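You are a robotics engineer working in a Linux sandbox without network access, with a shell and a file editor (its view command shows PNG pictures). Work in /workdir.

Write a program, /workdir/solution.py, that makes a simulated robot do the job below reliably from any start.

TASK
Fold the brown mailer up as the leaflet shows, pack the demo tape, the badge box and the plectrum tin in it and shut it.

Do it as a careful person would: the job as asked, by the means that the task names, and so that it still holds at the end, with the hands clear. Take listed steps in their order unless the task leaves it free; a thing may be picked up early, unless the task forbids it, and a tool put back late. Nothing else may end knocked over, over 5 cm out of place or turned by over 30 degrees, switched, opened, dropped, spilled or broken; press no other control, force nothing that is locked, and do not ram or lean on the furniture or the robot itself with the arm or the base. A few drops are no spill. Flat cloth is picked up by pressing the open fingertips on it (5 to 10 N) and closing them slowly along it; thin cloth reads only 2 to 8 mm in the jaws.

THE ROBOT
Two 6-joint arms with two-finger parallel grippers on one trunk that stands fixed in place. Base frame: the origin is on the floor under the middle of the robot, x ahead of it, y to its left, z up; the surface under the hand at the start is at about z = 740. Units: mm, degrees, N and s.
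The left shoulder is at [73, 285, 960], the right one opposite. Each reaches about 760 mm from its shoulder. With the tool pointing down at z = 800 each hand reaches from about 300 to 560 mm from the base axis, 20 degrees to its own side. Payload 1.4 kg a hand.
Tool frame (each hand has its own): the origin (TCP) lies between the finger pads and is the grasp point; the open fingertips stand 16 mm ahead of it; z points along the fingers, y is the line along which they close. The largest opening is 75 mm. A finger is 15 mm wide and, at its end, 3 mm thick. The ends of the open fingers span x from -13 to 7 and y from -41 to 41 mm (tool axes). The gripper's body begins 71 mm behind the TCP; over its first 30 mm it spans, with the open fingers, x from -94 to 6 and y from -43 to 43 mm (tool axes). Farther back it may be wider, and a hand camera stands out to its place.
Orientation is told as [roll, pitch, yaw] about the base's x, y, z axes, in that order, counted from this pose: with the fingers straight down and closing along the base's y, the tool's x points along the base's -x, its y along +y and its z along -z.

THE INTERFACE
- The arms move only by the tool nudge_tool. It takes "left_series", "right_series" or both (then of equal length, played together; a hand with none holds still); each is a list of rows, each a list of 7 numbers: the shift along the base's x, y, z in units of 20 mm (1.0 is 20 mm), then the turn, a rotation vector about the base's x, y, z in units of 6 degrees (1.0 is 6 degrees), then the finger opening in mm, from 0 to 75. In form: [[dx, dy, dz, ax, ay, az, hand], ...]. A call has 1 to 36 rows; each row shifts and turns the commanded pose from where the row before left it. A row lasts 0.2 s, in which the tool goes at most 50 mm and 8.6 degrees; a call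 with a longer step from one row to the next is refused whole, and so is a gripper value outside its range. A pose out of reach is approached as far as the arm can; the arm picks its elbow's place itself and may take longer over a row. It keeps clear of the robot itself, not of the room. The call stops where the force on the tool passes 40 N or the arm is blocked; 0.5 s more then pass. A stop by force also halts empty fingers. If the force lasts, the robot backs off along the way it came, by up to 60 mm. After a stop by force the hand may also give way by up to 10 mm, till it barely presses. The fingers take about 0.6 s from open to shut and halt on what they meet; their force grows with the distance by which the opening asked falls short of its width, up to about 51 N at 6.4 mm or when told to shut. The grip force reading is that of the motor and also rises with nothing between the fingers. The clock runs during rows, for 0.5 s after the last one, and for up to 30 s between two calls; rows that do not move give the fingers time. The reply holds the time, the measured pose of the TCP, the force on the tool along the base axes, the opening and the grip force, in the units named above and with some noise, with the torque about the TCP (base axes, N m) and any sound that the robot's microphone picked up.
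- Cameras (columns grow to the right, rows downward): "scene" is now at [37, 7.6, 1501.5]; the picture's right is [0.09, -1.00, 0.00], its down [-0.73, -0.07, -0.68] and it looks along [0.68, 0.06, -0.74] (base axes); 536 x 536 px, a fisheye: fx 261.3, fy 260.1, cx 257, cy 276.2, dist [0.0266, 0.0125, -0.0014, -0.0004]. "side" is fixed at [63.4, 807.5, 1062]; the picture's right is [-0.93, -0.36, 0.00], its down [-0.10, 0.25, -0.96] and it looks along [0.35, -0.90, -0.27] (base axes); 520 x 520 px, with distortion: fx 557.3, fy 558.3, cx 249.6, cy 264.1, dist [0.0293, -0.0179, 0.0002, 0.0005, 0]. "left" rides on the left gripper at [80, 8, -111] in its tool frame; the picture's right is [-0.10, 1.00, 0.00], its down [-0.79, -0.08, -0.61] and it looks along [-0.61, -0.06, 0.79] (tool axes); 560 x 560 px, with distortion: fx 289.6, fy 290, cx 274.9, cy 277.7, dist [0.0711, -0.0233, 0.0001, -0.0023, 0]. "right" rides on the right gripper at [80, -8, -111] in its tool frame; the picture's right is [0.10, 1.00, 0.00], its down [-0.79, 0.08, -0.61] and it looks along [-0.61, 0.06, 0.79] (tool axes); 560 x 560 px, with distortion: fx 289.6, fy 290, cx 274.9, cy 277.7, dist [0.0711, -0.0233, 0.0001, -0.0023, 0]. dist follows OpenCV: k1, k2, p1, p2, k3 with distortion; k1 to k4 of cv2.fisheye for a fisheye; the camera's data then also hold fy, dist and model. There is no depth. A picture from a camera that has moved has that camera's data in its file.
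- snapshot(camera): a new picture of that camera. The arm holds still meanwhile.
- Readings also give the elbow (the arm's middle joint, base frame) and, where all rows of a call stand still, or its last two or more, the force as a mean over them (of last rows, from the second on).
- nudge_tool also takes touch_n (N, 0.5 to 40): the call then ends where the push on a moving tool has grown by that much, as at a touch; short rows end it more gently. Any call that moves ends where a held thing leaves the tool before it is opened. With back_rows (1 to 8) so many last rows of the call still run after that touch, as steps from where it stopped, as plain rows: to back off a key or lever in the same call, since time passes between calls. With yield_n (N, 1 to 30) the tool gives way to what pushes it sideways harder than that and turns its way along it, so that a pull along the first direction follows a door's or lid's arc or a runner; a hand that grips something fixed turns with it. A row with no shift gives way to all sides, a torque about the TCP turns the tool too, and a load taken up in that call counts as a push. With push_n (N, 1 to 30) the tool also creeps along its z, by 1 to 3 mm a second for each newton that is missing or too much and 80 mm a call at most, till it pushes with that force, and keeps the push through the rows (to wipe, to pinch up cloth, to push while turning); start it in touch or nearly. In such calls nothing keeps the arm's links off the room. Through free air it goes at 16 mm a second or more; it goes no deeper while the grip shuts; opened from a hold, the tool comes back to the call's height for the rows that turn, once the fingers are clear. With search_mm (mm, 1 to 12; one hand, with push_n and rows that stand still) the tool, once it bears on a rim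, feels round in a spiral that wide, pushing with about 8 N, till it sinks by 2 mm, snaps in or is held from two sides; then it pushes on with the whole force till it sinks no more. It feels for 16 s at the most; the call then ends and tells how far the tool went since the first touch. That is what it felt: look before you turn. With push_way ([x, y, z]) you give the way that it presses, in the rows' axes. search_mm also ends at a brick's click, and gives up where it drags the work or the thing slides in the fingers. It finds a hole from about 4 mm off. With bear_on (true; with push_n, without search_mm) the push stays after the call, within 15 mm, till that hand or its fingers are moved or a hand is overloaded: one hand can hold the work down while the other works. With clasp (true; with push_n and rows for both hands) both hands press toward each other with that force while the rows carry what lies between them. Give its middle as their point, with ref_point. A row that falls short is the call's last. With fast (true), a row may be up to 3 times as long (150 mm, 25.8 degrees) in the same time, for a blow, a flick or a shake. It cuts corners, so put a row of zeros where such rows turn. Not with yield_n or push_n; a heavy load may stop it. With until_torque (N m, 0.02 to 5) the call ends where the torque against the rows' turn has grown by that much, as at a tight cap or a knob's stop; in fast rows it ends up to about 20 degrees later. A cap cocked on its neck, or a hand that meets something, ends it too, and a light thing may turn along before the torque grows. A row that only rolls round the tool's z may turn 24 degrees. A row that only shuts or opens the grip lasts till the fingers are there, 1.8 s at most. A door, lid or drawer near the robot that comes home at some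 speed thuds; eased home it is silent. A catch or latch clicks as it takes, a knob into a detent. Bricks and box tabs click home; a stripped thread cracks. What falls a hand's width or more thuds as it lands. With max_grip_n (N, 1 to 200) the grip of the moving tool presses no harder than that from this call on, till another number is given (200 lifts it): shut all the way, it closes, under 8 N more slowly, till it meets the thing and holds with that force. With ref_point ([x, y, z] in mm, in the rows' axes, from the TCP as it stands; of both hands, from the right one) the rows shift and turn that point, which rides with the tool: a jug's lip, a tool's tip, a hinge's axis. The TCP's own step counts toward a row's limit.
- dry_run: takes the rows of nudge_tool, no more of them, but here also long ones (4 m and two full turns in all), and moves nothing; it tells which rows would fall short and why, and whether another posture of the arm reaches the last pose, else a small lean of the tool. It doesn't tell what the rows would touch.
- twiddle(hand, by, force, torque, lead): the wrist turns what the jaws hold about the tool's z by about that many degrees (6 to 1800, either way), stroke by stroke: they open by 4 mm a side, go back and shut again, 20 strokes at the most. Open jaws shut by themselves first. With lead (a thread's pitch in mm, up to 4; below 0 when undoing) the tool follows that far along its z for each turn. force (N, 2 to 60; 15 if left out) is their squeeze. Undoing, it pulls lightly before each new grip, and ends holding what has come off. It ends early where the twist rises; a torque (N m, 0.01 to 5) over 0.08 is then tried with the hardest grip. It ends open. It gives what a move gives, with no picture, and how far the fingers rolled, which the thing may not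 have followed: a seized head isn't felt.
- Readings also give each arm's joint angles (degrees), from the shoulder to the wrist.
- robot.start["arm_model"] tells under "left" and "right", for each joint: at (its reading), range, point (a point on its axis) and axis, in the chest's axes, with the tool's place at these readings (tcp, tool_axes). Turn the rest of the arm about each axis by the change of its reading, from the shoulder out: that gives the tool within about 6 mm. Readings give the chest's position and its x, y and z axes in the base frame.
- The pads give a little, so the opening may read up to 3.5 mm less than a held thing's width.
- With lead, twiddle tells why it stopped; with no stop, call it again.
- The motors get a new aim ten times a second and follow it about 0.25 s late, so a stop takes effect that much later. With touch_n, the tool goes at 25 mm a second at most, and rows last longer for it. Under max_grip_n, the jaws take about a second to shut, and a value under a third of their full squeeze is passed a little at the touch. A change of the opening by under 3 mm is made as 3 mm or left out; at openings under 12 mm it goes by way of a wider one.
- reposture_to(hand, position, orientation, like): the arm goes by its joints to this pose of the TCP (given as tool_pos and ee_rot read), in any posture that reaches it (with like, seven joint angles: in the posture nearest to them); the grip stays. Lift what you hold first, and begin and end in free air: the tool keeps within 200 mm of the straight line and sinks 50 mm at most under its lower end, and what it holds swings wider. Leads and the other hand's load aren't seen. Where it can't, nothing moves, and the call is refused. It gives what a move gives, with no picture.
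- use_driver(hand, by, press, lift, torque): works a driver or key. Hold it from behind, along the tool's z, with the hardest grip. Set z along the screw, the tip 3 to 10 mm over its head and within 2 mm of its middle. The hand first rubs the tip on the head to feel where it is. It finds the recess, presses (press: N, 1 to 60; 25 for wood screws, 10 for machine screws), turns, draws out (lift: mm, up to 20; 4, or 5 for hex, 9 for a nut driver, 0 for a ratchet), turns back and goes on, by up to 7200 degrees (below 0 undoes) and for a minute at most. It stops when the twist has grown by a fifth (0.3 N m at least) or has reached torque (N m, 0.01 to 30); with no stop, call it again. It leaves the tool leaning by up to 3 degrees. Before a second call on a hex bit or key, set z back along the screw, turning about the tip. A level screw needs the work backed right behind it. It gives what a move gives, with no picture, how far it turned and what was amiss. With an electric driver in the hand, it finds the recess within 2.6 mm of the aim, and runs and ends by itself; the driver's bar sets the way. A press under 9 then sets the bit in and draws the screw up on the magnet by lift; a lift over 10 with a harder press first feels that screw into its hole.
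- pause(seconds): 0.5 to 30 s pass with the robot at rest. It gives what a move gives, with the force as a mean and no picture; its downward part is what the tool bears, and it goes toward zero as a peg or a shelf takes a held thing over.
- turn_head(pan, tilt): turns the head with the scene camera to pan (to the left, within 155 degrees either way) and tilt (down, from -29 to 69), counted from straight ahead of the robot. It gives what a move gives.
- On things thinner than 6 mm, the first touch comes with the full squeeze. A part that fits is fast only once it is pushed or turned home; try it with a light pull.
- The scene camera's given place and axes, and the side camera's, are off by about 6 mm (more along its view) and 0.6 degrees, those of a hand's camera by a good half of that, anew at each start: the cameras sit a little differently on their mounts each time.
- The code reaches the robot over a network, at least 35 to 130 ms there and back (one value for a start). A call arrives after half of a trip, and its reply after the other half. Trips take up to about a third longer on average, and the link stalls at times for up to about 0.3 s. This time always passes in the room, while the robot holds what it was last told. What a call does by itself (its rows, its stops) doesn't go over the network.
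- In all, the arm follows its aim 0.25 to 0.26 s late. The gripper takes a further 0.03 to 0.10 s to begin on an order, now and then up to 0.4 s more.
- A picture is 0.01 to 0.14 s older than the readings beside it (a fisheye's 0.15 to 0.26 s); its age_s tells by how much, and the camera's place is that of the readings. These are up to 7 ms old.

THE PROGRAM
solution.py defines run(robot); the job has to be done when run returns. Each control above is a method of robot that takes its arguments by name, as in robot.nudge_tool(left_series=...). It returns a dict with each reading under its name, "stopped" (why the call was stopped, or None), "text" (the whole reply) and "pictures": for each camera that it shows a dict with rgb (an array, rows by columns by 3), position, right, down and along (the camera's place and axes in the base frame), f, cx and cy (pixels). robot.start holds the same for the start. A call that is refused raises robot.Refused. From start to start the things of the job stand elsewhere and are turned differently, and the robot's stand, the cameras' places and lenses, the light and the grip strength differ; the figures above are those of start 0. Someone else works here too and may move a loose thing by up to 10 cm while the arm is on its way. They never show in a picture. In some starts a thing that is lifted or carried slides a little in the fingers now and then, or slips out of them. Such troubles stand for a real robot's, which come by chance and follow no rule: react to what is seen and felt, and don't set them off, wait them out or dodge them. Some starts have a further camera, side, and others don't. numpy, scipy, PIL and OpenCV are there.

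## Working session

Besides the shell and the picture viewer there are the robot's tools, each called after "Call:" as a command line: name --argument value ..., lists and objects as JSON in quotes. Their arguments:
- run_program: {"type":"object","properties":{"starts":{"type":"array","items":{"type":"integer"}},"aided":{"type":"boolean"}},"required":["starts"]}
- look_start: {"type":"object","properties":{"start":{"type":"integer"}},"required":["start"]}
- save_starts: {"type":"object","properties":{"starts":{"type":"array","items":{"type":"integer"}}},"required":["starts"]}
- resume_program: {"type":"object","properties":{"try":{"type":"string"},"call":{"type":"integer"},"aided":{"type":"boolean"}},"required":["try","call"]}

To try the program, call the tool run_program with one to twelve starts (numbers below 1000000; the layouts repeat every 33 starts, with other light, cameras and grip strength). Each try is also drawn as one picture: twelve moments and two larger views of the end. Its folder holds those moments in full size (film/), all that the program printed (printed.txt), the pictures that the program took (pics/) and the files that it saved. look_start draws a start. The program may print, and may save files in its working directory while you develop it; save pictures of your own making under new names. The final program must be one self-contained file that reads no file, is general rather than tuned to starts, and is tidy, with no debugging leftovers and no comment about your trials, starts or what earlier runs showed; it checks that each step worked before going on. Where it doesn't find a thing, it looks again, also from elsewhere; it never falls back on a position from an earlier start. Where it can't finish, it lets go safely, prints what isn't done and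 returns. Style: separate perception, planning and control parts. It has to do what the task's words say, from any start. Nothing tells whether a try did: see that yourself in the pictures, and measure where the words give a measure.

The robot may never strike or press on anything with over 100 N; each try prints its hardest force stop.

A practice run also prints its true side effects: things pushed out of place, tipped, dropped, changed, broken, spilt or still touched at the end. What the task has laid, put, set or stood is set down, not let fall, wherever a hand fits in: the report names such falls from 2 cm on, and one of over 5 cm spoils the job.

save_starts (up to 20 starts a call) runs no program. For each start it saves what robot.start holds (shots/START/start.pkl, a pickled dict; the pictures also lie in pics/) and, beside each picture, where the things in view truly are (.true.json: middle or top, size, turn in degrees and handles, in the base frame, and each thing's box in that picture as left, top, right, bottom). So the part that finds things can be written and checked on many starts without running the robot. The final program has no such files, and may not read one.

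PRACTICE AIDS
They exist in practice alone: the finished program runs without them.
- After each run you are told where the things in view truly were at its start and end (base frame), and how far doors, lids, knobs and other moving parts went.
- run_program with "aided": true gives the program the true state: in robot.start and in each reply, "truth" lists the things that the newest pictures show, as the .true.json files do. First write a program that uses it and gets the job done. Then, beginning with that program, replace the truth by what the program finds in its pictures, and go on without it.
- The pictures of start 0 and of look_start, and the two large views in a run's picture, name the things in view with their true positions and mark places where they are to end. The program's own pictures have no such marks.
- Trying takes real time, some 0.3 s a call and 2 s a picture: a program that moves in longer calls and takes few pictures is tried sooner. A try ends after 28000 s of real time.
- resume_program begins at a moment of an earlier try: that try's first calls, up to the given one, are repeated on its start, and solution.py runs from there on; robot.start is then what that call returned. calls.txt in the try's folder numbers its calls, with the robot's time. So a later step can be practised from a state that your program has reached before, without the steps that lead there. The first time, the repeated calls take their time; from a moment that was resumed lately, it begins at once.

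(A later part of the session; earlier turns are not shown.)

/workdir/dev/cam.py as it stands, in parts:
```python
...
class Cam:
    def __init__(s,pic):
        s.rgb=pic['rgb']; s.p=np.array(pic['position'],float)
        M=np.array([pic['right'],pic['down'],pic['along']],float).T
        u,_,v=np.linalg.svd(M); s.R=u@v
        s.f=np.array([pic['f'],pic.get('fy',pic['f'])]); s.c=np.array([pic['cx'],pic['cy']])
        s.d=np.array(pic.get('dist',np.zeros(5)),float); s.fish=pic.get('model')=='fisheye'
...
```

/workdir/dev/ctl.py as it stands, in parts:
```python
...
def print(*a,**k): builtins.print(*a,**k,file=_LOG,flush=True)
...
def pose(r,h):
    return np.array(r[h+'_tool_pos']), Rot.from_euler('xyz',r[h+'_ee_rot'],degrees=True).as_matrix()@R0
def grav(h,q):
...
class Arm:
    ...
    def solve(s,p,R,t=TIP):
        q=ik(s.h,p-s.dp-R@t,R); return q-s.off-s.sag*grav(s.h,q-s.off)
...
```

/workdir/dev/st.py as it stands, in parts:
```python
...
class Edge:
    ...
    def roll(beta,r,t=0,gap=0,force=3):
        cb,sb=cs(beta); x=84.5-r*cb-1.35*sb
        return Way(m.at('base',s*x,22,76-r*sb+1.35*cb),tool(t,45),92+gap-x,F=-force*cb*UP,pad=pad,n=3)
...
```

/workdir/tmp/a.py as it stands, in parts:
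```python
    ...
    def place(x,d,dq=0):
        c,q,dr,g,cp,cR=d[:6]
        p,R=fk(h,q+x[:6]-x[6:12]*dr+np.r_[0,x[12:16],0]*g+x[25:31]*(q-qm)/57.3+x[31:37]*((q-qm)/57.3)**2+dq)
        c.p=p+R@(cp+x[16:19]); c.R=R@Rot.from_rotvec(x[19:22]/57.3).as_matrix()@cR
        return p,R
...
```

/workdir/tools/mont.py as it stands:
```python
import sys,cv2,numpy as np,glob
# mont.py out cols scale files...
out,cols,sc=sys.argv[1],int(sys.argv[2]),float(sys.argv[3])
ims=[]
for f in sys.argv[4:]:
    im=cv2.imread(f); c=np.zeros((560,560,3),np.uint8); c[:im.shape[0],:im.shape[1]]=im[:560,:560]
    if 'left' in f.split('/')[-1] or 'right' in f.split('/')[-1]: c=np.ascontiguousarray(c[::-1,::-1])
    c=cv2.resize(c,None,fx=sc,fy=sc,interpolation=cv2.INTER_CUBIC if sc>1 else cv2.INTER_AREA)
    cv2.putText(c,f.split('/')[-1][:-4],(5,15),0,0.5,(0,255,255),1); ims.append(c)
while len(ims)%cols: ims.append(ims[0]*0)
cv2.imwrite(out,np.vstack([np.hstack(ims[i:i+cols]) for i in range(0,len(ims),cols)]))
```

```bash
cd /workdir; for d in runs/069*; do echo $d; tail -1 $d/log.txt; done; python3 tools/mont.py tmp/m.png 3 0.8 $(for d in runs/069*; do ls $d/pics/*scene.png | grep -v 000_| head -1; done)
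```

```text
runs/069_start0
END [351 -104 -109]  real 214 sim 105
runs/069_start13
END [408 77 6]  real 239 sim 112
runs/069_start21
END [340 2 -103]  real 218 sim 109
runs/069_start31
END [425 -23 -86]  real 211 sim 106
runs/069_start4
END [448 -73 111]  real 214 sim 106
runs/069_start9
END [491 159 178]  real 218 sim 100
```

View /workdir/tmp/m.png

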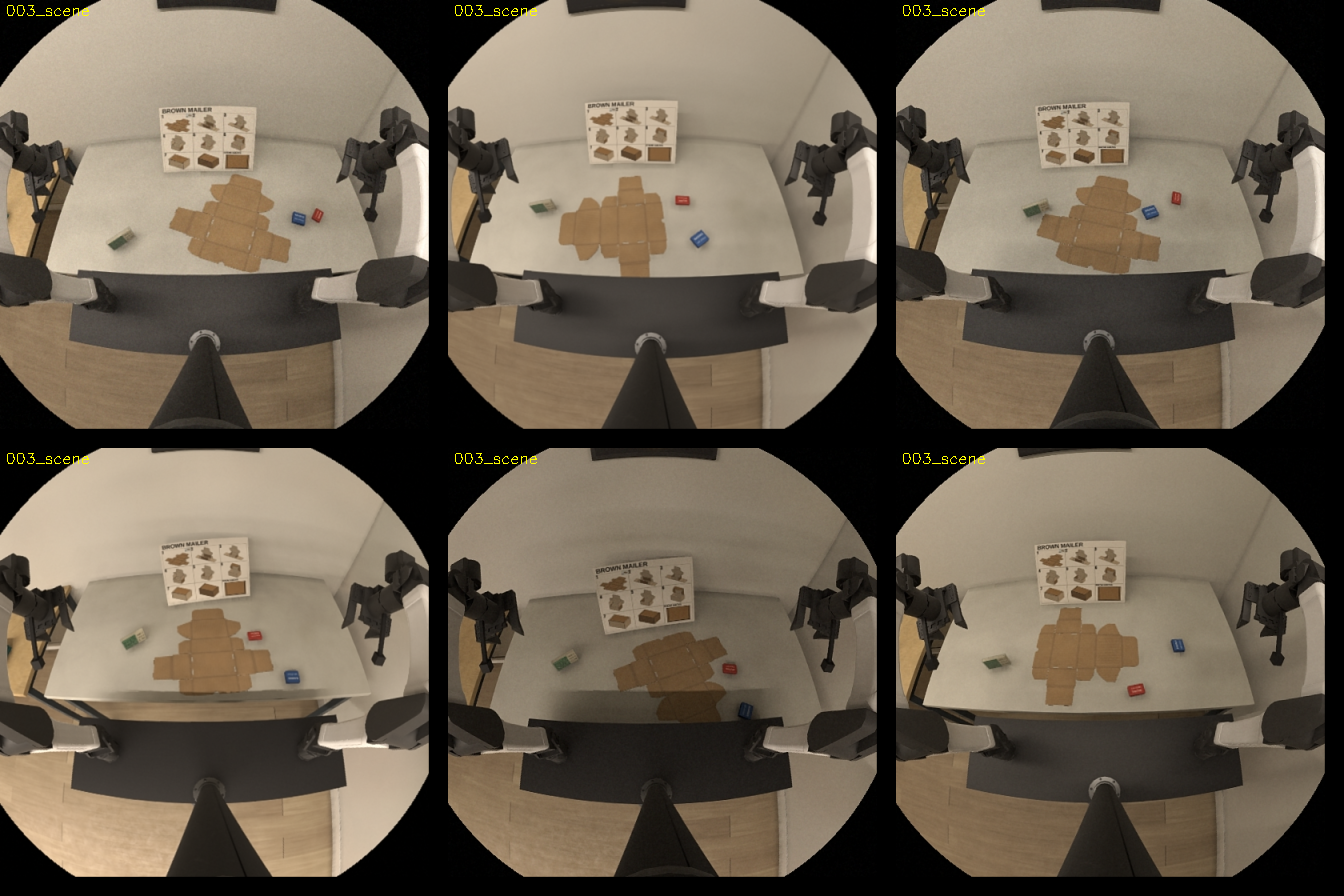

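```bash
mkdir -p /workdir/src; cd /workdir; cat > src/a_geometry.py <<'E'
"""Fold the brown mailer, pack the demo tape, the badge box and the plectrum tin in it, and shut it.

The file has five parts: geometry, perception, planning, control and the job itself.
Lengths are in mm, angles in degrees, forces in N and torques in N m, all in the base frame
unless a name says otherwise.
"""
import copy
import math
import re
from dataclasses import dataclass, field

import cv2
import numpy as np
from scipy.spatial.transform import Rotation

# ======================================================================================
# Geometry: rotations, the arms, the mailer and the things to pack
# ======================================================================================


def vec(*values):
    return np.array(values, float)


def unit(v):
    return np.asarray(v, float) / np.linalg.norm(v)


def cos_sin(angle):
    return math.cos(math.radians(angle)), math.sin(math.radians(angle))


def wrap(angle, period=360):
    return (angle + period / 2) % period - period / 2


def heading(v):
    return math.degrees(math.atan2(v[1], v[0]))


def rotation(rotvec):
    """Matrix of a rotation vector given in degrees."""
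    return cv2.Rodrigues(np.radians(np.asarray(rotvec, float)))[0]


def rotvec_of(R):
    return np.degrees(Rotation.from_matrix(R).as_rotvec())


def rot_x(angle):
    return rotation((angle, 0, 0))


def rot_y(angle):
    return rotation((0, angle, 0))


def rot_z(angle):
    return rotation((0, 0, angle))


ZERO = vec(0, 0, 0)
UP = vec(0, 0, 1)
TABLE = 740.0

SIDE = {'left': 1, 'right': -1}
OTHER = {'left': 'right', 'right': 'left'}
TOOL_DOWN = np.diag([-1.0, 1.0, -1.0])
TIP = vec(0, 0, 16)
WRIST_TO_TCP = vec(44, 0, 166.3)
JOINT_RANGE = np.array([[-148, 173], [-88, 118], [14, 175], [-88, 88], [2, 178], [-118, 118]], float)


def shoulder(hand):
    return vec(60, 300 * SIDE[hand], 960)


def arm_chain(hand, q):
    """Pose of the TCP at joint angles q, with a point on each joint's axis and that axis."""
    s = SIDE[hand]
    R = rot_z(-s * q[0])
    points, axes = [shoulder(hand)], [-s * UP]
    for link, angle in zip(((20, 0, 0), (0, 0, 264), (-60, 0, 245)), q[1:4]):
        points.append(points[-1] + R @ link)
        axes.append(R[:, 1])
        R = R @ rot_y(angle)
    wrist = points[-1] + 74 * R[:, 2]
    axes.append(-s * R[:, 0])
    R = R @ rot_x(-s * q[4])
    axes.append(R[:, 1])
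    R = R @ rot_y(q[5]) @ rot_x(90 * s)
    return wrist + R @ WRIST_TO_TCP, R, np.array(points + [wrist, wrist]), np.array(axes)


def forward(hand, q):
    return arm_chain(hand, q)[:2]


def inverse(hand, p, R):
    """Joint angles that put the TCP at a pose, or None where it is out of reach."""
    s = SIDE[hand]
    wrist = p - R @ WRIST_TO_TCP - shoulder(hand)
    swing = heading(wrist)
    local = rot_z(-swing) @ R
    z = local[:, 2]
    pitch = math.degrees(math.atan2(z[0], z[2])) % 360
    side_tilt = math.degrees(math.atan2(math.hypot(z[0], z[2]), -s * z[1]))
    rest = (rot_y(pitch) @ rot_x(-s * side_tilt)).T @ local @ rot_x(-90 * s)
    c, n = cos_sin(pitch)
    out, up = math.hypot(wrist[0], wrist[1]) - 20 - 74 * n, wrist[2] - 74 * c
    upper, fore = 264, math.hypot(60, 245)
    bend = (out ** 2 + up ** 2 - upper ** 2 - fore ** 2) / (2 * upper * fore)
    if abs(bend) > 1:
        return None
    bend = math.acos(bend)
    lift = math.degrees(math.atan2(out, up) - math.atan2(fore * math.sin(bend), upper + fore * math.cos(bend)))
    elbow = math.degrees(bend + math.atan2(60, 245))
    return vec(-s * swing, lift, elbow, pitch - lift - elbow, side_tilt, heading((rest[0, 0], rest[0, 2])))


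def reach_margin(hand, tip, R):
    """Degrees left to the nearest joint limit with the fingertips at a pose; negative out of reach."""
    q = inverse(hand, tip - R @ TIP, R)
    return -99 if q is None else min((q - JOINT_RANGE[:, 0]).min(), (JOINT_RANGE[:, 1] - q).min())


def joint_torques(hand, q, force, torque=ZERO, point=ZERO):
    """Joint torques with which a point of the tool exerts a force and a torque."""
    p, R, points, axes = arm_chain(hand, q)
    return np.cross(axes, p + R @ point - points) @ force / 1000 + axes @ torque


def weight_torques(hand, q):
    """Torques that the arm's own weight puts on its joints."""
    _, R, points, axes = arm_chain(hand, q)
    centres = np.vstack([(points[1:4] + points[2:5]) / 2, points[4] + 70 * R[:, 2]])
    carried = np.array([[1, 1, 1, 1], [1, 1, 1, 1], [0, 1, 1, 1], [0, 0, 1, 1], [0, 0, 0, 1], [0, 0, 0, 1]])
    weights = carried * vec(1.4, 1.0, 0.5, 1.0) * 9.81
    levers = np.cross(centres[None] - points[:, None], -UP) / 1000
    return np.einsum('jk,jkc,jc->j', weights, levers, axes)


def tool_axes(back, camera):
    """Tool orientation with the wrist toward `back` from the fingertips and the camera toward `camera`."""
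    z = -unit(back)
    x = unit(camera - z * (camera @ z))
    return np.column_stack([x, np.cross(z, x), z])


CARD = 2.7
BOX_SIDES = (1, -1)
HAND_AT = {1: 'right', -1: 'left'}


def mailer_panels():
    """The flat blank: panel -> (parent, way from the base to its crease, distance of the crease, outline).

    The origin is the middle of the base, y points from the front wall to the lid, and the panels that
    come in pairs are keyed (name, side) with the side the sign of their x.
    """
    def mirrored(half):
        return half + [(-x, y) for x, y in half[::-1]]

    panels = {
        'base': (None, None, 0, mirrored([(90.5, -56.5), (90.5, 56.5)])),
        'front': ('base', (0, -1), 56.5,
                  mirrored([(3.6, -120.7), (6.7, -122.8), (9.5, -129.5), (86.3, -129.5), (86.3, -56.5)])),
        'back': ('base', (0, 1), 56.5, mirrored([(86.3, 56.5), (86.3, 129.5)])),
        'lid': ('back', (0, 1), 129.5, mirrored([(80, 129.5), (80, 239)])),
        'flap': ('lid', (0, 1), 239, mirrored([(75, 239), (75, 282.5), (70, 297), (60, 303), (52, 304.2)])),
    }
    ear = [(87.5, 128), (114.3, 125.8), (139.5, 112), (139.5, 64.3), (135.8, 60.3), (87.5, 60.3)]
    inner = [(170.5, 54), (242.5, 51), (242.5, 41), (244.5, 38.5), (244.5, 21), (242.5, 19)]
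    wing = [(80, 133.8), (90, 135.5), (100, 139), (111, 146), (122.5, 155.8), (133.8, 168.8), (142.6, 180.5),
            (142.6, 212), (80, 232.5)]
    for s in BOX_SIDES:
        for name, parent, crease, outline in (
                ('front ear', 'front', 87.5, [(x, -y) for x, y in ear]),
                ('back ear', 'back', 87.5, ear),
                ('outer', 'base', 90.5, [(90.5, -58), (164, -58), (164, 58), (90.5, 58)]),
                ('top', ('outer', s), 164, [(164, -55), (170.5, -55), (170.5, 55), (164, 55)]),
                ('inner', ('top', s), 170.5, inner + [(x, -y) for x, y in inner[::-1]]),
                ('wing', 'lid', 80, wing)):
            panels[name, s] = (parent, (s, 0), crease, [(s * x, y) for x, y in outline])
    return panels


PANELS = mailer_panels()


class Mailer:
    """Where the mailer lies and how far each crease is folded (0 flat, 90 as in the shut box)."""

    def __init__(self, x, y, yaw, angles=None):
        self.pos, self.yaw, self.R = vec(x, y, TABLE + CARD / 2), yaw, rot_z(yaw)
        self.angles = {**dict.fromkeys(PANELS, 0.0), **(angles or {})}
        self._frames = {}

    def _changed(self, **fields):
        other = copy.copy(self)
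        other.__dict__.update(fields, _frames={})
        return other

    def bent(self, angles):
        return self._changed(angles={**self.angles, **angles})

    def placed(self, x, y, yaw):
        return Mailer(x, y, yaw, self.angles)

    def toward(self, place, share):
        """The mailer a share of the way to the place (x, y, yaw)."""
        x, y = self.pos[:2] + share * (vec(*place[:2]) - self.pos[:2])
        return self.placed(x, y, self.yaw + share * wrap(place[2] - self.yaw))

    def tipped(self, panel, angle):
        """The mailer tipped up about the crease of a panel of the base."""
        _, way, crease, _ = PANELS[panel]
        pivot = self.at('base', *(crease * vec(*way)))
        T = rotation(angle * np.cross(UP, self.way('base', *way)))
        return self._changed(R=T @ self.R, pos=pivot + T @ (self.pos - pivot))

    def frame(self, panel):
        """Rotation and offset that take a panel from the flat blank to where it is."""
        parent, way, crease, _ = PANELS[panel]
        if parent is None:
            return self.R, self.pos
        if panel not in self._frames:
            R, p = self.frame(parent)
            T = rotation(self.angles[panel] * vec(way[1], -way[0], 0))
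            hinge = crease * vec(*way, 0)
            self._frames[panel] = R @ T, p + R @ (hinge - T @ hinge)
        return self._frames[panel]

    def at(self, panel, x, y, z=0.0):
        R, p = self.frame(panel)
        return p + R @ (x, y, z)

    def way(self, panel, x, y, z=0.0):
        return self.frame(panel)[0] @ (x, y, z)

    def pinch(self, panel, point, back, camera):
        """Fingertip pose that holds a panel by its faces; back and camera are ways in that panel."""
        return self.at(panel, *point), tool_axes(self.way(panel, *back), self.way(panel, *camera))


TAPE, BADGE, TIN = 'demo tape', 'badge box', 'plectrum tin'
SIZES = {TAPE: vec(110, 17, 70), BADGE: vec(58, 50, 18), TIN: vec(62, 42, 17)}


@dataclass
class Item:
    """A box-shaped thing: the middle of its foot and the heading of its long side."""
    name: str
    foot: np.ndarray
    yaw: float

    @property
    def size(self):
        return SIZES[self.name]

    def at(self, shares):
        """Points given as shares of its size: x and y from -0.5 to 0.5, z from 0 to 1."""
        return self.foot + (np.asarray(shares) * self.size) @ rot_z(self.yaw).T
E
cat > src/b_see.py <<'E'


# ======================================================================================
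# Perception: cameras, the mailer's outline, the things to pack, the arms' errors
# ======================================================================================


class Camera:
    """One picture with the pose and the lens of the camera that took it."""

    def __init__(self, picture):
        self.pos = vec(*picture['position'])
        u, _, v = np.linalg.svd(np.column_stack([picture['right'], picture['down'], picture['along']]))
        self.R = u @ v
        self.focal = vec(picture['f'], picture.get('fy', picture['f']))
        self.centre = vec(picture['cx'], picture['cy'])
        self.lens = np.r_[picture.get('dist', ()), np.zeros(5)][:5]
        self.fisheye = picture.get('model') == 'fisheye'
        self.rgb = cv2.GaussianBlur(np.asarray(picture['rgb'], np.float32), (0, 0), 0.7)
        self.size = vec(*self.rgb.shape[1::-1])
        red, green, blue = cv2.split(self.rgb + 8)
        self.bright = self.rgb.mean(2)
        self.warmth = (red - blue) / (red + blue)
        self.redness = (red - green) / (red + green)

    def posed(self, pos, R):
        other = copy.copy(self)
        other.pos, other.R = pos, R
        return other

    def nudged(self, change):
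        """The camera shifted by change[:3] and turned by change[3:]."""
        return self.posed(self.pos + change[:3], rotation(change[3:]) @ self.R)

    def project(self, points):
        x, y, z = np.moveaxis((points - self.pos) @ self.R, -1, 0)
        k = self.lens
        if self.fisheye:
            r = np.hypot(x, y) + 1e-9
            t = np.arctan2(r, z)
            scale = t * np.polyval([k[3], k[2], k[1], k[0], 1], t * t) / r
            u, v = x * scale, y * scale
        else:
            depth = np.maximum(z, np.hypot(x, y) / 1.55 + 1e-9)
            x, y = x / depth, y / depth
            r2 = x * x + y * y
            scale = 1 + r2 * (k[0] + r2 * (k[1] + r2 * k[4]))
            u = x * scale + 2 * k[2] * x * y + k[3] * (r2 + 2 * x * x)
            v = y * scale + 2 * k[3] * x * y + k[2] * (r2 + 2 * y * y)
        return np.stack([u, v], -1) * self.focal + self.centre

    def shows(self, pixels, border=2):
        return ((pixels > border) & (pixels < self.size - 1 - border)).all(-1)

    @staticmethod
    def read(image, pixels):
        pixels = np.asarray(pixels, np.float32)
        return cv2.remap(image, pixels[..., 0], pixels[..., 1], cv2.INTER_LINEAR)

    def card_evidence(self):
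        """Per pixel: 1 where it has the colour of card, -1 where it is pale, 0 where it is dark or gaudy."""
        lit = self.bright > 0.45 * np.percentile(self.bright, 80)
        pale = np.percentile(self.warmth[lit], 20)
        evidence = np.clip((self.warmth - pale - 0.14) / 0.05, -1, 1)
        evidence[(evidence < 0) & ~lit] = 0
        evidence[(self.redness > 0.3) | (self.warmth < pale - 0.15)] = 0
        return evidence.astype(np.float32)


def least_squares(residuals, start, spread, scale, rounds=3):
    """Robust Gauss-Newton fit, drawn to zero with the given spread. Returns the fit and its information."""
    x = np.array(start, float)
    for _ in range(rounds):
        r = residuals(x)
        J = np.column_stack([(residuals(x + step) - r) / 0.01 for step in 0.01 * np.eye(len(x))])
        weights = 1 / (1 + (r / scale) ** 2)
        information = J.T @ (J * weights[:, None])
        x -= np.linalg.solve(information + np.diag(spread ** -2.0), J.T @ (weights * r) + x / spread ** 2)
    return x, information


class Rim:
    """Points along the edges of all panels, and a raster of each panel, in the blank's own frame."""
    SPACING, RASTER = 5.0, 320

    def __init__(self):
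        points, tangents, owners, self.rasters = [], [], [], {}
        for index, (name, panel) in enumerate(PANELS.items()):
            outline = np.array(panel[3], float)
            if cv2.contourArea(outline.astype(np.float32), True) < 0:
                outline = outline[::-1]
            for a, b in zip(outline, np.roll(outline, -1, 0)):
                length = np.linalg.norm(b - a)
                for along in np.arange(4, length - 3, self.SPACING):
                    points.append((*(a + (b - a) * along / length), 0))
                    tangents.append((*(b - a) / length, 0))
                    owners.append(index)
            raster = np.zeros((2 * self.RASTER, 2 * self.RASTER), np.uint8)
            cv2.fillPoly(raster, [np.round(outline + self.RASTER).astype(np.int32)], 1)
            self.rasters[name] = cv2.dilate(raster, np.ones((3, 3), np.uint8)) > 0
        self.points, self.tangents, self.owners = map(np.array, (points, tangents, owners))

    @staticmethod
    def carried(mailer, owners, local, shifted=True):
        R, p = map(np.array, zip(*(mailer.frame(name) for name in PANELS)))
        return np.einsum('nij,nj->ni', R[owners], local) + shifted * p[owners]

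    def covers(self, mailer, eye, points):
        """Whether the line of sight through each point meets the mailer anywhere."""
        hit = np.zeros(len(points), bool)
        for name, raster in self.rasters.items():
            R, p = mailer.frame(name)
            origin, rays = (eye - p) @ R, (points - eye) @ R
            for face in (-CARD / 2, CARD / 2):
                reach = (face - origin[2]) / (rays[:, 2] + 1e-9)
                cells = np.clip(origin[:2] + rays[:, :2] * reach[:, None] + self.RASTER + 0.5, 0, 2 * self.RASTER - 1)
                hit |= raster[cells[:, 1].astype(int), cells[:, 0].astype(int)] & (reach > 0)
        return hit

    def outline(self, mailer, camera):
        """The rim points on the mailer's silhouette: their panels, places in them and outward ways in the picture."""
        points = self.carried(mailer, self.owners, self.points)
        tangents = self.carried(mailer, self.owners, self.tangents, False)
        outward = self.carried(mailer, self.owners, np.cross(self.tangents, UP), False)
        normals = self.carried(mailer, self.owners, np.tile(UP, (len(points), 1)), False)
        sight = points - camera.pos
        across = np.cross(tangents, sight / np.linalg.norm(sight, axis=1, keepdims=True))
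        width = np.linalg.norm(across, axis=1, keepdims=True)
        across *= np.sign((across * outward).sum(1, keepdims=True)) / (width + 1e-9)
        face = np.sign((across * normals).sum(1, keepdims=True)) * CARD / 2
        points = points + face * normals
        pixels = camera.project(points)
        keep = (width[:, 0] > 0.35) & camera.shows(pixels, 4)
        for gap in (2.5, 7):
            keep[keep] = ~self.covers(mailer, camera.pos, (points + gap * across)[keep])
        ways = (camera.project(points + tangents) - pixels)[:, ::-1] * (1, -1)
        ways *= np.sign((ways * (camera.project(points + across) - pixels)).sum(1, keepdims=True))
        ways /= np.linalg.norm(ways, axis=1, keepdims=True) + 1e-9
        return self.owners[keep], (self.points + face * UP)[keep], ways[keep]


RIM = Rim()


def strongest_step(steps, pixels, ways, offsets):
    """Where each row of step strengths peaks, as pixels, with the peak's height. Near peaks are favoured."""
    rows = np.arange(len(steps))
    best = np.clip((steps * (1 - 0.4 * (offsets / offsets[-1]) ** 2)).argmax(1), 1, len(offsets) - 2)
    before, peak, after = steps[rows, best - 1], steps[rows, best], steps[rows, best + 1]
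    fine = np.clip((before - after) / (2 * (before - 2 * peak + after) - 1e-9), -1, 1)
    return pixels + ways * (offsets[best] + fine * (offsets[1] - offsets[0]))[:, None], peak


def card_edges(camera, pixels, ways, reach):
    """Search outward through each pixel for the step from card to a pale ground."""
    offsets = np.arange(-reach, reach + 0.1, 0.5)
    line = pixels[:, None] + ways[:, None] * offsets[:, None]
    inside, outside = line - 1.2 * ways[:, None], line + 1.2 * ways[:, None]
    steps = camera.read(camera.warmth, inside) - camera.read(camera.warmth, outside)
    beyond = line + 3.5 * ways[:, None]
    pale = camera.read(camera.bright, beyond) > 0.8 * camera.read(camera.bright, line - 3.5 * ways[:, None])
    found, strength = strongest_step(steps * pale * camera.shows(beyond), pixels, ways, offsets)
    return found, strength > 0.05


@dataclass
class Fit:
    """Result of fitting the mailer's outline to pictures."""
    mailer: Mailer
    cameras: list
    information: np.ndarray
    matched: int
    expected: int


def fit_outline(mailer, cameras, camera_spreads, place_spread=(0, 0), angle_spreads=None, reaches=(16, 9, 5, 3, 2)):
    """Adjust the mailer's place, some of its creases and the cameras' poses till its outline fits the pictures.

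    Each spread tells how far the given value may be off: (mm, degrees) for a pose, degrees for a crease.
    The reaches are the search ranges of the rounds, in pixels.
    """
    creases = angle_spreads or {}
    spread = np.concatenate([np.repeat(s, 3) for s in camera_spreads]
                            + [np.repeat(place_spread, (2, 1)), list(creases.values())]) + 1e-4
    count = 6 * len(cameras)

    def model(x):
        moved = mailer.placed(*(mailer.pos[:2] + x[count:count + 2]), mailer.yaw + x[count + 2])
        moved = moved.bent({name: mailer.angles[name] + change for name, change in zip(creases, x[count + 3:])})
        return moved, [camera.nudged(x[6 * k:6 * k + 6]) for k, camera in enumerate(cameras)]

    def residuals(x):
        moved, eyes = model(x)
        return np.concatenate([((eye.project(RIM.carried(moved, owners, local)) - found) * ways).sum(1)
                               for eye, (owners, local, ways, found) in zip(eyes, matches)])

    x = np.zeros(len(spread))
    for reach in reaches:
        moved, eyes = model(x)
        matches, expected = [], 0
        for eye in eyes:
            owners, local, ways = RIM.outline(moved, eye)
            found, good = np.zeros((0, 2)), np.zeros(0, bool)
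            if len(owners):
                found, good = card_edges(eye, eye.project(RIM.carried(moved, owners, local)), ways, reach)
            matches.append((owners[good], local[good], ways[good], found[good]))
            expected += len(good)
        x, information = least_squares(residuals, x, spread, max(reach / 5, 0.5), 2)
    return Fit(*model(x), information, int((abs(residuals(x)) < 1.2).sum()), expected)


def table_grid(step):
    """Points of the table top in front of the robot, rows along x and columns along y."""
    x, y = np.meshgrid(np.arange(40, 780, step), np.arange(-720, 720, step), indexing='ij')
    return np.stack([x, y, np.full_like(x, TABLE)], -1).astype(float)


def find_blank(camera, yaws=range(0, 360, 4), near=None):
    """Search the table for the flat blank. Returns it with the share of it that was seen as card."""
    step, half = 5, 66
    grid = table_grid(step)
    pixels = camera.project(grid)
    evidence = camera.read(camera.card_evidence(), pixels) * camera.shows(pixels)
    evidence = np.pad(evidence, half)
    allowed = np.linalg.norm(grid - near, axis=-1) < 130 if near is not None else grid[..., 0] > 160
    best = (-np.inf,)
    for yaw in yaws:
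        shape = np.zeros((2 * half + 1, 2 * half + 1), np.float32)
        for panel in PANELS.values():
            corners = np.array(panel[3]) @ rot_z(yaw)[:2, :2].T / step + half
            cv2.fillPoly(shape, [np.round(corners[:, ::-1] * 16).astype(np.int32)], 1, shift=4)
        scores = cv2.matchTemplate(evidence, shape, cv2.TM_CCORR) / shape.sum()
        scores[~allowed] = -1
        cell = np.unravel_index(scores.argmax(), scores.shape)
        best = max(best, (scores[cell], *grid[cell][:2], yaw))
    return Mailer(*best[1:]), best[0]


def locate_camera(camera, blank):
    """Fit of a camera's true pose to the flat blank, whose place is known."""
    seen, _ = find_blank(camera, blank.yaw + np.arange(-12, 13, 3), blank.pos)
    T = rot_z(blank.yaw - seen.yaw)
    start = camera.posed(blank.pos + T @ (camera.pos - seen.pos), T @ camera.R)
    return fit_outline(blank, [start], [(30, 6)], reaches=(24, 16, 9, 5, 3, 2))
E
cat > tools/lib.py <<'E'
import glob,pickle,json,time,sys
for f_ in sorted(glob.glob('/workdir/src/[a-b]_*.py')): exec(compile(open(f_).read(),f_,'exec'))
np.set_printoptions(precision=2,suppress=True,linewidth=200)
def loadpic(f):
    d=json.load(open(f[:-4]+'.json')); d['rgb']=cv2.imread(f)[:,:,::-1].copy(); return d
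def save(f,im): cv2.imwrite(f,np.ascontiguousarray(np.clip(im,0,255).astype(np.uint8)[:,:,::-1]))
def overlay(cam,m,S=1,label=''):
    im=cv2.resize(np.clip(cam.rgb*(200/np.percentile(cam.bright,95)),0,255).astype(np.uint8),None,fx=S,fy=S); o,l,w=RIM.outline(m,cam)
    if len(o):
        px=cam.project(RIM.carried(m,o,l)); f,g=card_edges(cam,px,w,3); g&=abs(((f-px)*w).sum(1))<1.2
        for p,k in zip(px,g): cv2.circle(im,tuple(np.int32((p+.5)*S)),1,(0,255,0) if k else (255,0,255),-1)
    cv2.putText(im,str(label),(4,16),0,.55,(255,255,0),1); return im
def grid(ims,cols,size=440,f='/workdir/tmp/m.png'):
    ims=[cv2.resize(i,(size,size),interpolation=cv2.INTER_AREA) for i in ims]; ims+=[0*ims[0]]*(-len(ims)%cols)
    save(f,np.vstack([np.hstack(ims[k:k+cols]) for k in range(0,len(ims),cols)]))
def pose_of(r,h): return vec(*r[h+'_tool_pos']), Rotation.from_euler('xyz',r[h+'_ee_rot'],degrees=True).as_matrix()@TOOL_DOWN
E
cat > tmp/c1.py <<'E'
exec(open('/workdir/tools/lib.py').read())
out={}; ims=[]
for f in sorted(glob.glob('runs/069*/rec.pkl')):
    D=pickle.load(open(f,'rb')); t=D['rec'][0]['m']; m=Mailer(*t['centre'][:2],t['yaw'])
    c=Camera(D['first']['scene']); t0=time.time(); b,s=find_blank(c); F=fit_outline(b,[c],[(0,0)],(20,6)); t1=time.time()
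    print(f,'scene',s.round(2),F.mailer.pos-m.pos,round(wrap(F.mailer.yaw-m.yaw),1),F.matched,F.expected,round(t1-t0,1))
    L=[]
    for e in D['rec']:
        c=Camera(e['pic']); F=locate_camera(c,m); k=F.cameras[0]
        L.append(dict(h=e['h'],read=pose_of(e['r'],e['h']),given=(c.pos,c.R),seen=(k.pos,k.R),info=F.information[:6,:6],n=F.matched,N=F.expected,dir=e['dir'],goal=e['goal'],cmd=e['cmd'],r=e['r']))
        if len(L)%22==7: ims.append(overlay(k,m,1,f'{f[9:16]} {F.matched}/{F.expected}'))
    print([l['n'] for l in L],round((time.time()-t1)/44,2)); out[f]=(m,L)
pickle.dump({k:((*m.pos[:2],m.yaw),L) for k,(m,L) in out.items()},open('tmp/cal.pkl','wb')); grid(ims,4,380)
E
python3 tmp/c1.py
```

```text
runs/069_start0/rec.pkl scene 0.78 [9.17 7.48 0.  ] 0.5 299 300 0.2
[192, 227, 151, 179, 195, 160, 193, 171, 190, 130, 98, 160, 117, 146, 143, 150, 147, 201, 146, 218, 87, 207, 148, 116, 195, 130, 120, 160, 134, 166, 132, 151, 127, 145, 125, 145, 176, 126, 148, 97, 125, 156, 179, 222] 0.08
runs/069_start13/rec.pkl scene 0.79 [-0.52 11.62  0.  ] -0.7 281 304 0.2
[113, 157, 132, 124, 167, 204, 143, 162, 158, 122, 166, 153, 158, 124, 153, 124, 155, 95, 195, 127, 125, 122, 193, 174, 194, 141, 105, 199, 152, 188, 195, 179, 159, 155, 167, 184, 191, 168, 119, 149, 127, 195, 213, 173] 0.08
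runs/069_start21/rec.pkl scene 0.74 [ 6.33 12.91  0.  ] 0.1 287 298 0.2
[112, 189, 101, 167, 135, 88, 164, 151, 163, 165, 210, 168, 135, 116, 191, 210, 207, 114, 156, 171, 180, 185, 154, 185, 159, 173, 196, 132, 129, 178, 142, 150, 220, 150, 150, 110, 133, 151, 213, 138, 165, 199, 130, 146] 0.09
runs/069_start31/rec.pkl scene 0.86 [13.94 -7.4   0.  ] 0.8 292 300 0.2
[226, 165, 177, 122, 230, 161, 210, 169, 195, 164, 185, 168, 141, 156, 130, 182, 157, 152, 125, 154, 97, 143, 170, 191, 175, 191, 192, 172, 172, 182, 119, 76, 94, 152, 154, 124, 132, 127, 191, 148, 225, 158, 154, 177] 0.08
runs/069_start4/rec.pkl scene 0.79 [ 4.8  -3.72  0.  ] 0.1 271 304 0.2
[151, 184, 159, 100, 186, 218, 130, 150, 104, 153, 119, 112, 157, 146, 98, 145, 198, 191, 137, 161, 128, 22, 152, 119, 115, 153, 117, 93, 192, 147, 169, 129, 218, 145, 142, 147, 124, 109, 150, 149, 119, 151, 188, 123] 0.08
runs/069_start9/rec.pkl scene 0.85 [18.2  -1.86  0.  ] 0.8 256 303 0.2
[137, 157, 211, 181, 185, 147, 198, 143, 161, 147, 174, 184, 141, 160, 205, 180, 175, 151, 138, 144, 188, 186, 134, 198, 197, 151, 193, 158, 172, 171, 135, 207, 188, 175, 174, 170, 152, 137, 163, 207, 133, 162, 176, 134] 0.08
```

View /workdir/tmp/m.png

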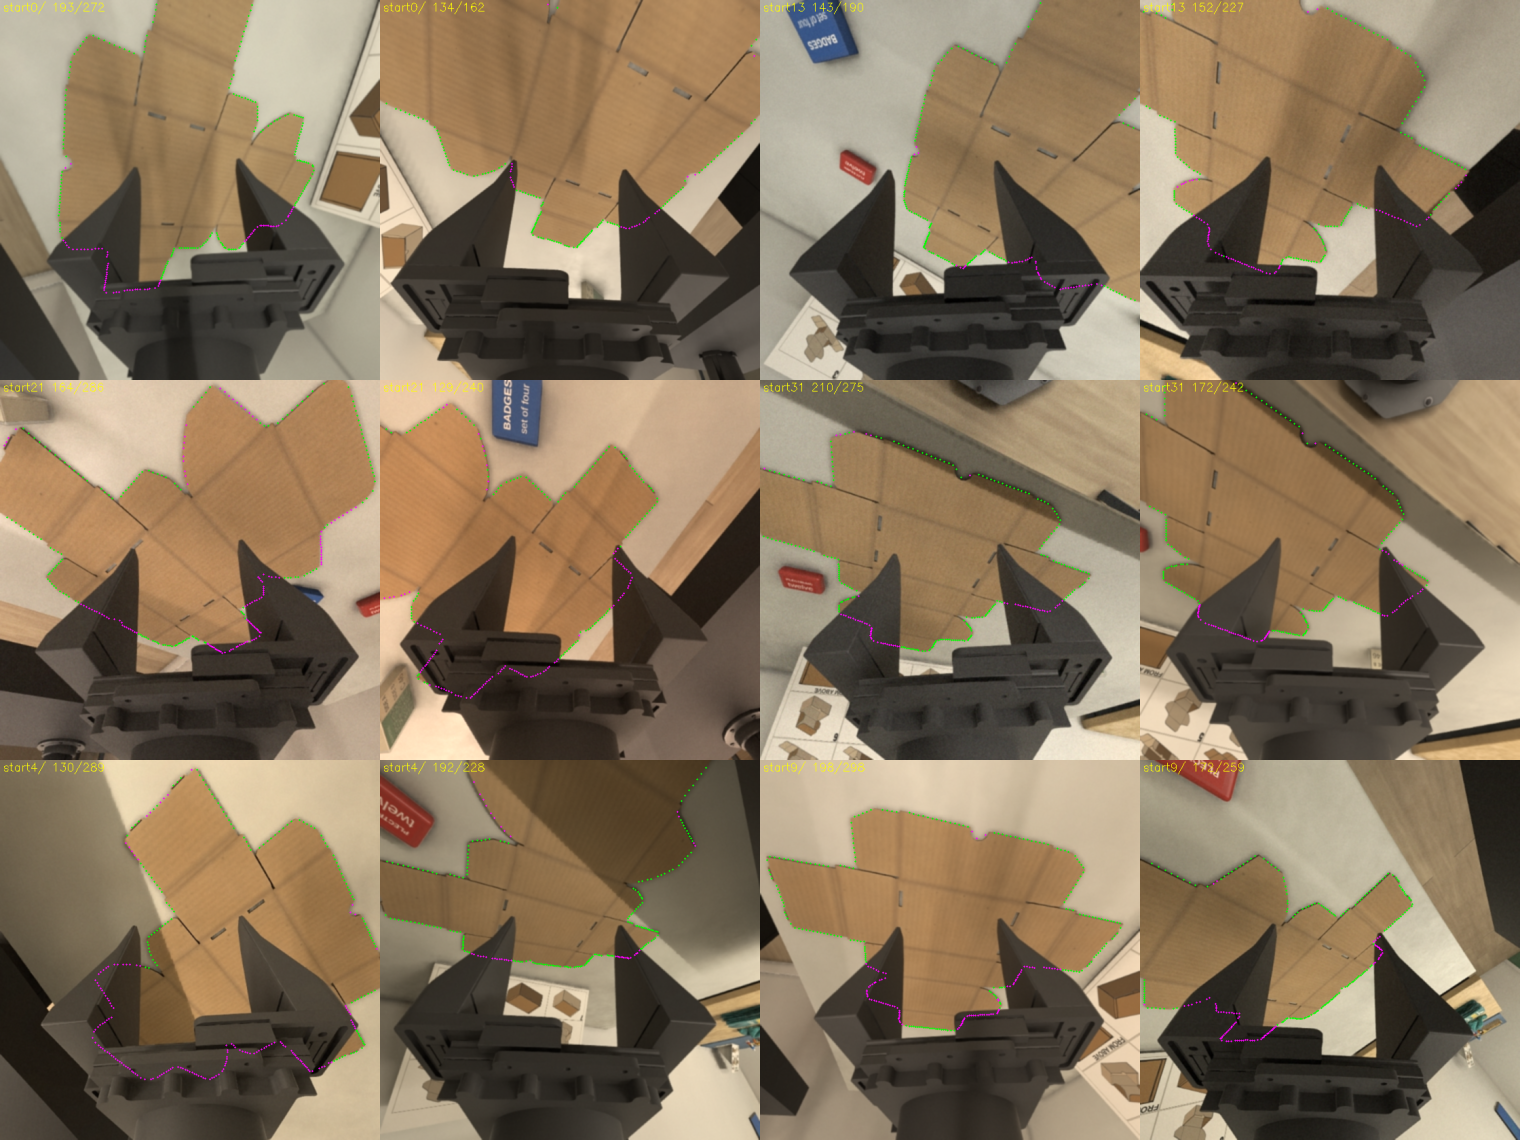

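```bash
cd /workdir; cat > tmp/c2.py <<'E'
exec(open('/workdir/tools/lib.py').read())
from scipy.optimize import least_squares as lsq
C=pickle.load(open('tmp/cal.pkl','rb'))
G={'off':(6,2.),'mount':(3,3.),'mrot':(3,.4),'sag':(6,.6),'dir':(6,.2),'sgn':(6,.4),'gain':(6,1.),'quad':(6,1.),'base':(3,4.),'tilt':(2,.4),'link':(12,2.),'skew':(12,.3),'s2':(12,.5)}
def prep(L):
    for l in L:
        h=l['h']; p,R=l['read']; l['q']=inverse(h,p,R); l['g']=weight_torques(h,l['q']); l['cp']=R.T@(l['given'][0]-p); l['cR']=R.T@l['given'][1]
        S=np.linalg.inv(l['info']/9+1e-6*np.eye(6))+np.diag([.3]*3+[.05]*3)**2; l['W']=np.linalg.cholesky(np.linalg.inv(S)).T
    return [l for l in L if l['n']>70]
def model(l,P,qm):
    h=l['h']; q=l['q']; d=(q-qm)/57.3; z=lambda k,n:P.get(k,np.zeros(n))
    qq=q+z('off',6)+z('sag',6)*l['g']-z('dir',6)*l['dir']+z('sgn',6)*np.tanh(l['g']/.03)+z('gain',6)*d+z('quad',6)*d*d
    if 's2' in P: qq=qq+P['s2'][:6]*np.sin(np.radians(2*q))+P['s2'][6:]*np.cos(np.radians(2*q))
    p,R,pts,ax=arm_chain(h,qq)
    if 'link' in P or 'skew' in P:
        R1=rot_z(-SIDE[h]*qq[0]); Rs=[R1,R1@rot_y(qq[1]),R1@rot_y(qq[1]+qq[2]),R1@rot_y(qq[1:4].sum())]
        for k in range(4):
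            p=p+Rs[k]@z('link',12)[3*k:3*k+3]; T=rotation(Rs[k]@z('skew',12)[3*k:3*k+3]); p=pts[k+1]+T@(p-pts[k+1]); R=T@R
    T=rotation((*z('tilt',2),0)); p=shoulder(h)+T@(p-shoulder(h))+z('base',3); R=T@R
    return p,R,p+R@(l['cp']+z('mount',3)),R@rotation(z('mrot',3))@l['cR']
def solve(place,L,groups,test=None):
    idx={};n=3
    for h in SIDE:
        for g in groups: idx[h,g]=slice(n,n+G[g][0]); n+=G[g][0]
    sp=np.r_[[.4,.4,.4],np.concatenate([[G[g][1]]*G[g][0] for h in SIDE for g in groups])]
    qm={h:np.mean([l['q'] for l in L if l['h']==h],0) for h in SIDE}; o=vec(*place[:2],740)
    def err(x,l):
        P={g:x[idx[l['h'],g]] for g in groups}; p,R,cp,cR=model(l,P,qm[l['h']]); T=rot_z(x[2])
        sp_,sR=o+T@(l['seen'][0]-o)+[*x[:2],0],T@l['seen'][1]
        return np.r_[cp-sp_,rotvec_of(cR@sR.T)],p+R@TIP-cp
    res=lambda x:np.concatenate([l['W']@err(x,l)[0] for l in L])
    x,_=least_squares(res,np.zeros(n),sp,2.5,4)
    E=[err(x,l) for l in (test or L)]; tip=np.array([e[:3]+np.cross(np.radians(e[3:]),d) for e,d in E])
    return x,idx,np.sqrt((res(x)**2).mean()),np.sqrt((tip**2).mean(0)),np.sqrt((np.array([e for e,d in E])**2).mean(0))[3:]
if __name__=='__main__':
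  base=['off','mount','mrot']
  for gs in (base,base+['sag'],base+['sag','dir'],base+['sag','dir','sgn'],base+['sag','dir','base','tilt'],base+['sag','dir','gain'],base+['sag','dir','gain','quad'],base+['sag','dir','s2'],base+['sag','dir','link','base'],base+['sag','dir','skew','tilt']):
    out=[solve(pl,prep(L),gs) for pl,L in list(C.values())[:3]]
    print(gs[3:],np.array([o[2] for o in out]),'tip',np.mean([o[3] for o in out],0),'rot',np.mean([o[4] for o in out],0),'blank',[o[0][:2].round(1) for o in out])
E
time python3 tmp/c2.py
```

```text
[] [2.26 1.45 2.55] tip [1.67 1.79 1.19] rot [0.29 0.33 0.23] blank [array([-2.2, -0.1]), array([-1.4, -0.3]), array([-2.7,  0.9])]
['sag'] [1.92 1.32 2.23] tip [1.44 1.84 1.14] rot [0.32 0.28 0.24] blank [array([-1.9,  0.2]), array([-1.5, -0.1]), array([-2.2,  0.7])]
['sag', 'dir'] [1.37 0.87 1.68] tip [1.25 1.37 1.15] rot [0.29 0.28 0.15] blank [array([-1.7,  0.1]), array([-1.2, -0.2]), array([-2.2,  0.7])]
['sag', 'dir', 'sgn'] [1.35 0.81 1.64] tip [1.22 1.38 1.15] rot [0.29 0.29 0.15] blank [array([-1.7,  0.1]), array([-1.2, -0.2]), array([-2.2,  0.7])]
['sag', 'dir', 'base', 'tilt'] [0.58 0.59 0.64] tip [0.88 0.82 0.63] rot [0.2  0.21 0.11] blank [array([-0.1,  0. ]), array([-0.1,  0. ]), array([-0.2,  0. ])]
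['sag', 'dir', 'gain'] [1.3  0.85 1.56] tip [1.26 1.27 1.14] rot [0.27 0.29 0.17] blank [array([-1.4,  0.1]), array([-1.1, -0.2]), array([-1.9,  0.4])]
['sag', 'dir', 'gain', 'quad'] [1.2  0.77 1.5 ] tip [1.25 1.25 1.06] rot [0.27 0.3  0.17] blank [array([-1.3,  0. ]), array([-0.8, -0.2]), array([-1.9,  0.4])]
['sag', 'dir', 's2'] [1.21 0.77 1.5 ] tip [1.26 1.26 1.06] rot [0.28 0.29 0.16] blank [array([-1.4, -0. ]), array([-0.9, -0.2]), array([-1.9,  0.4])]
['sag', 'dir', 'link', 'base'] [1.   0.74 0.81] tip [1.04 0.89 0.97] rot [0.26 0.29 0.12] blank [array([-0.2, -0. ]), array([-0.1,  0. ]), array([-0.3,  0.1])]
['sag', 'dir', 'skew', 'tilt'] [0.72 0.65 1.33] tip [1.14 1.27 0.74] rot [0.24 0.25 0.13] blank [array([-1.4,  0.3]), array([-0.6, -0.3]), array([-2. ,  0.7])]
real	0m50.591s
user	0m58.069s
sys	0m0.056s
```

```bash
cd /workdir; cat > tmp/c3.py <<'E'
__name__='x'; exec(open('/workdir/tmp/c2.py').read())
gs=['off','mount','mrot','sag','dir','base','tilt']; G['base']=(3,8.); G['tilt']=(2,1.)
for k,(pl,L) in C.items():
    x,idx,r,tip,rot=solve(pl,prep(L),gs); print(k[9:16],round(r,2),tip,x[:3])
    for h in SIDE: print('  ',h[0],*[f'{g}{np.round(x[idx[h,g]],2 if g in ("sag","dir","mrot","tilt") else 1)}'.replace('  ',' ') for g in gs])
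print()
for k,(pl,L) in C.items():
  for h in SIDE:
    M=[l for l in L if l['h']==h]; e=np.array([l['q']-inverse(h,*l['cmd']) for l in M]); d=np.array([l['dir'] for l in M]); g=np.array([l['g'] for l in M])
    A=[np.linalg.lstsq(np.c_[d[:,j],np.ones(len(d))],e[:,j],rcond=None)[0] for j in range(6)]; A=np.array(A)
    print(k[9:16],h[0],'fric',-A[:,0],'bias',A[:,1],'sd',(e-d*A[:,0]-A[:,1]).std(0))
E
time python3 tmp/c3.py
```

```text
start0/ 0.57 [0.9  0.82 0.64] [-0.04 -0.    0.08]
   l off[-0.1 1. -0.  1.4 -0.3 2.8] mount[ 1.2 0.1 -4.3] mrot[ 0.06 -0.06 -0.11] sag[0.  0.03 0.09 0.55 0.26 0. ] dir[ 0.18 0.07 -0.01 0.05 0.04 0.03] base[ 8.1 1.8 -0.1] tilt[ 0.29 -1.41]
   r off[0.4 0.7 0.6 0.2 1.2 2.4] mount[-3.1 -1.7 4.4] mrot[-0.28 -0.14 0.17] sag[0.  0.05 0.01 0.47 0.36 0. ] dir[0.15 0.03 0.04 0.08 0.05 0.03] base[ 6. -1.1 -0.5] tilt[ 0.35 -1.1 ]
start13 0.59 [1.02 0.73 0.6 ] [-0.02  0.01 -0.2 ]
   l off[ 0.1 0.4 0. -0.3 1.6 2.7] mount[-0.3 2.1 2.8] mrot[ 0.05 -0.52 -0.19] sag[0.  0.03 0.09 0.25 0.27 0. ] dir[0.16 0.02 0.01 0.05 0.06 0.07] base[-0.8 -0.7 -2.5] tilt[-0.17 -0.99]
   r off[ 0. -0.4 -0.  1. -0.7 3.1] mount[-5.  1.9 3.3] mrot[-0.08 -0.2  0.06] sag[0.  0.05 0.1 0.24 0.15 0. ] dir[0.15 0.03 0.01 0.03 0.05 0.04] base[ 8.2 -3.4 -4.8] tilt[-0.13 -0.53]
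start21 0.63 [0.69 0.89 0.62] [-0.06  0.01  0.13]
   l off[-0.8 -0.9 0.2 4.7 -2.4 0.5] mount[-1.3 -0.  2.7] mrot[ 0.13 -0.27 -0.04] sag[0.  0.08 0.02 0.76 0.29 0. ] dir[0.15 0.08 0.01 0.05 0.04 0.04] base[19.5 1.6 -6.9] tilt[ 0.08 -0.47]
   r off[-0.2 0.4 -0.  0.3 -1.7 2.9] mount[-1.3 1.2 -1.7] mrot[-0.09 -0.35 0.07] sag[0.  0.05 0.02 0.54 0.3 0. ] dir[0.16 0.05 0.02 0.04 0.07 0.04] base[ 4.4 -5.2 1.8] tilt[-0.39 -0.69]
start31 0.57 [0.87 0.75 1.03] [-0.04 -0.    0.05]
   l off[ 0.5 -0.3 -0.  1.8 1. -0.1] mount[ 2.4 -0.6 1.4] mrot[-0.11 0.08 0.04] sag[0.  0.07 0.07 0.51 0.67 0. ] dir[0.14 0.05 0.01 0.03 0.05 0.04] base[ 8. -0.2 -5. ] tilt[-0.23 -1.05]
   r off[ 0.1 0.2 -0.2 2.1 0.8 1.4] mount[-3.2 -3.2 2.1] mrot[-0.18 -0.1  0.19] sag[0.  0.04 0.09 0.47 0.57 0. ] dir[0.16 0.06 0.06 0.07 0.04 0.03] base[ 8.2 1.1 -3.1] tilt[ 0.11 -0.92]
start4/ 0.65 [0.99 1.02 0.72] [-0.    0.02  0.07]
   l off[-0.5 0.5 -0.4 2.3 -0.5 -2. ] mount[-3.2 -1.5 0.3] mrot[-0.39 -0.07 0.13] sag[0.  0.05 0.15 0.39 0.48 0. ] dir[ 0.13 0.06 -0.  0.03 0.08 0.04] base[ 7.9 -3.7 -1.2] tilt[ 0.31 -1.09]
   r off[-0.2 -0.4 0.4 -1.8 -2. -2.6] mount[-4.  0.1 1.4] mrot[-0.01 0.06 -0.1 ] sag[0.  0.07 0.01 0.54 0.7 0. ] dir[0.14 0.05 0.05 0.06 0.05 0.06] base[-6.7 -2.5 -2.7] tilt[-0.01 -1.1 ]
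start9/ 0.72 [0.64 0.64 0.95] [-0.02 -0.01 -0.12]
   l off[ 0.2 0.5 -0.1 -0.6 0.1 0.7] mount[ 2.2 -0.9 -5. ] mrot[ 0.15 -0.16 0.01] sag[0.  0.03 0.05 0.3 0.5 0. ] dir[ 0.13 0.01 -0.  0.04 0.06 0.03] base[-1.2 1.5 1.1] tilt[ 0.21 -0.9 ]
   r off[-0.2 -0.1 -0.7 2.9 -0.3 -2.7] mount[ 0.3 -0.3 2.5] mrot[ 0.2  0.27 -0.09] sag[0.  0.08 0.11 0.57 0.44 0. ] dir[ 0.15 0.06 -0.01 -0.01 0.05 0.05] base[ 8.3 0.6 -8.4] tilt[ 0.26 -1.09]

start0/ l fric [0.25 0.77 0.56 0.38 0.44 0.31] bias [ 0.07  0.02  0.07 -0.03  0.03 -0.04] sd [0.12 0.22 0.37 0.32 0.17 0.15]
start0/ r fric [0.22 0.83 0.66 0.44 0.5  0.34] bias [0.08 0.03 0.07 0.07 0.01 0.06] sd [0.16 0.22 0.31 0.2  0.2  0.18]
start13 l fric [0.29 0.65 0.56 0.44 0.49 0.31] bias [ 0.03  0.02  0.12 -0.1  -0.05 -0.1 ] sd [0.23 0.26 0.4  0.3  0.19 0.24]
start13 r fric [0.31 0.61 0.49 0.34 0.4  0.39] bias [-0.03 -0.05  0.17 -0.05  0.03 -0.06] sd [0.14 0.19 0.33 0.27 0.16 0.18]
start21 l fric [0.25 0.76 0.47 0.32 0.45 0.33] bias [-0.03 -0.04 -0.01  0.11 -0.04 -0.03] sd [0.12 0.29 0.29 0.24 0.22 0.11]
start21 r fric [0.16 0.65 0.46 0.37 0.42 0.41] bias [-0.04  0.13  0.03  0.02  0.03 -0.01] sd [0.13 0.15 0.15 0.18 0.17 0.18]
start31 l fric [0.26 0.73 0.46 0.3  0.53 0.37] bias [ 0.06 -0.01  0.12 -0.1   0.04  0.06] sd [0.14 0.2  0.38 0.28 0.15 0.14]
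start31 r fric [0.27 0.89 0.71 0.53 0.57 0.37] bias [-0.02 -0.01  0.18 -0.01 -0.07  0.03] sd [0.12 0.25 0.34 0.25 0.18 0.19]
start4/ l fric [0.11 0.81 0.56 0.26 0.47 0.28] bias [-0.05  0.02  0.13 -0.05 -0.07 -0.11] sd [0.12 0.21 0.34 0.26 0.14 0.21]
start4/ r fric [0.24 0.8  0.65 0.48 0.49 0.38] bias [0.03 0.11 0.02 0.11 0.02 0.04] sd [0.09 0.23 0.46 0.31 0.18 0.14]
start9/ l fric [0.13 0.67 0.56 0.33 0.42 0.42] bias [ 0.01 -0.02  0.04  0.08 -0.02  0.02] sd [0.16 0.38 0.56 0.35 0.16 0.17]
start9/ r fric [0.24 0.81 0.5  0.24 0.47 0.33] bias [-0.04 -0.02  0.14  0.04 -0.08  0.07] sd [0.15 0.31 0.6  0.54 0.2  0.2 ]
real	0m9.564s
user	0m9.666s
sys	0m0.060s
```

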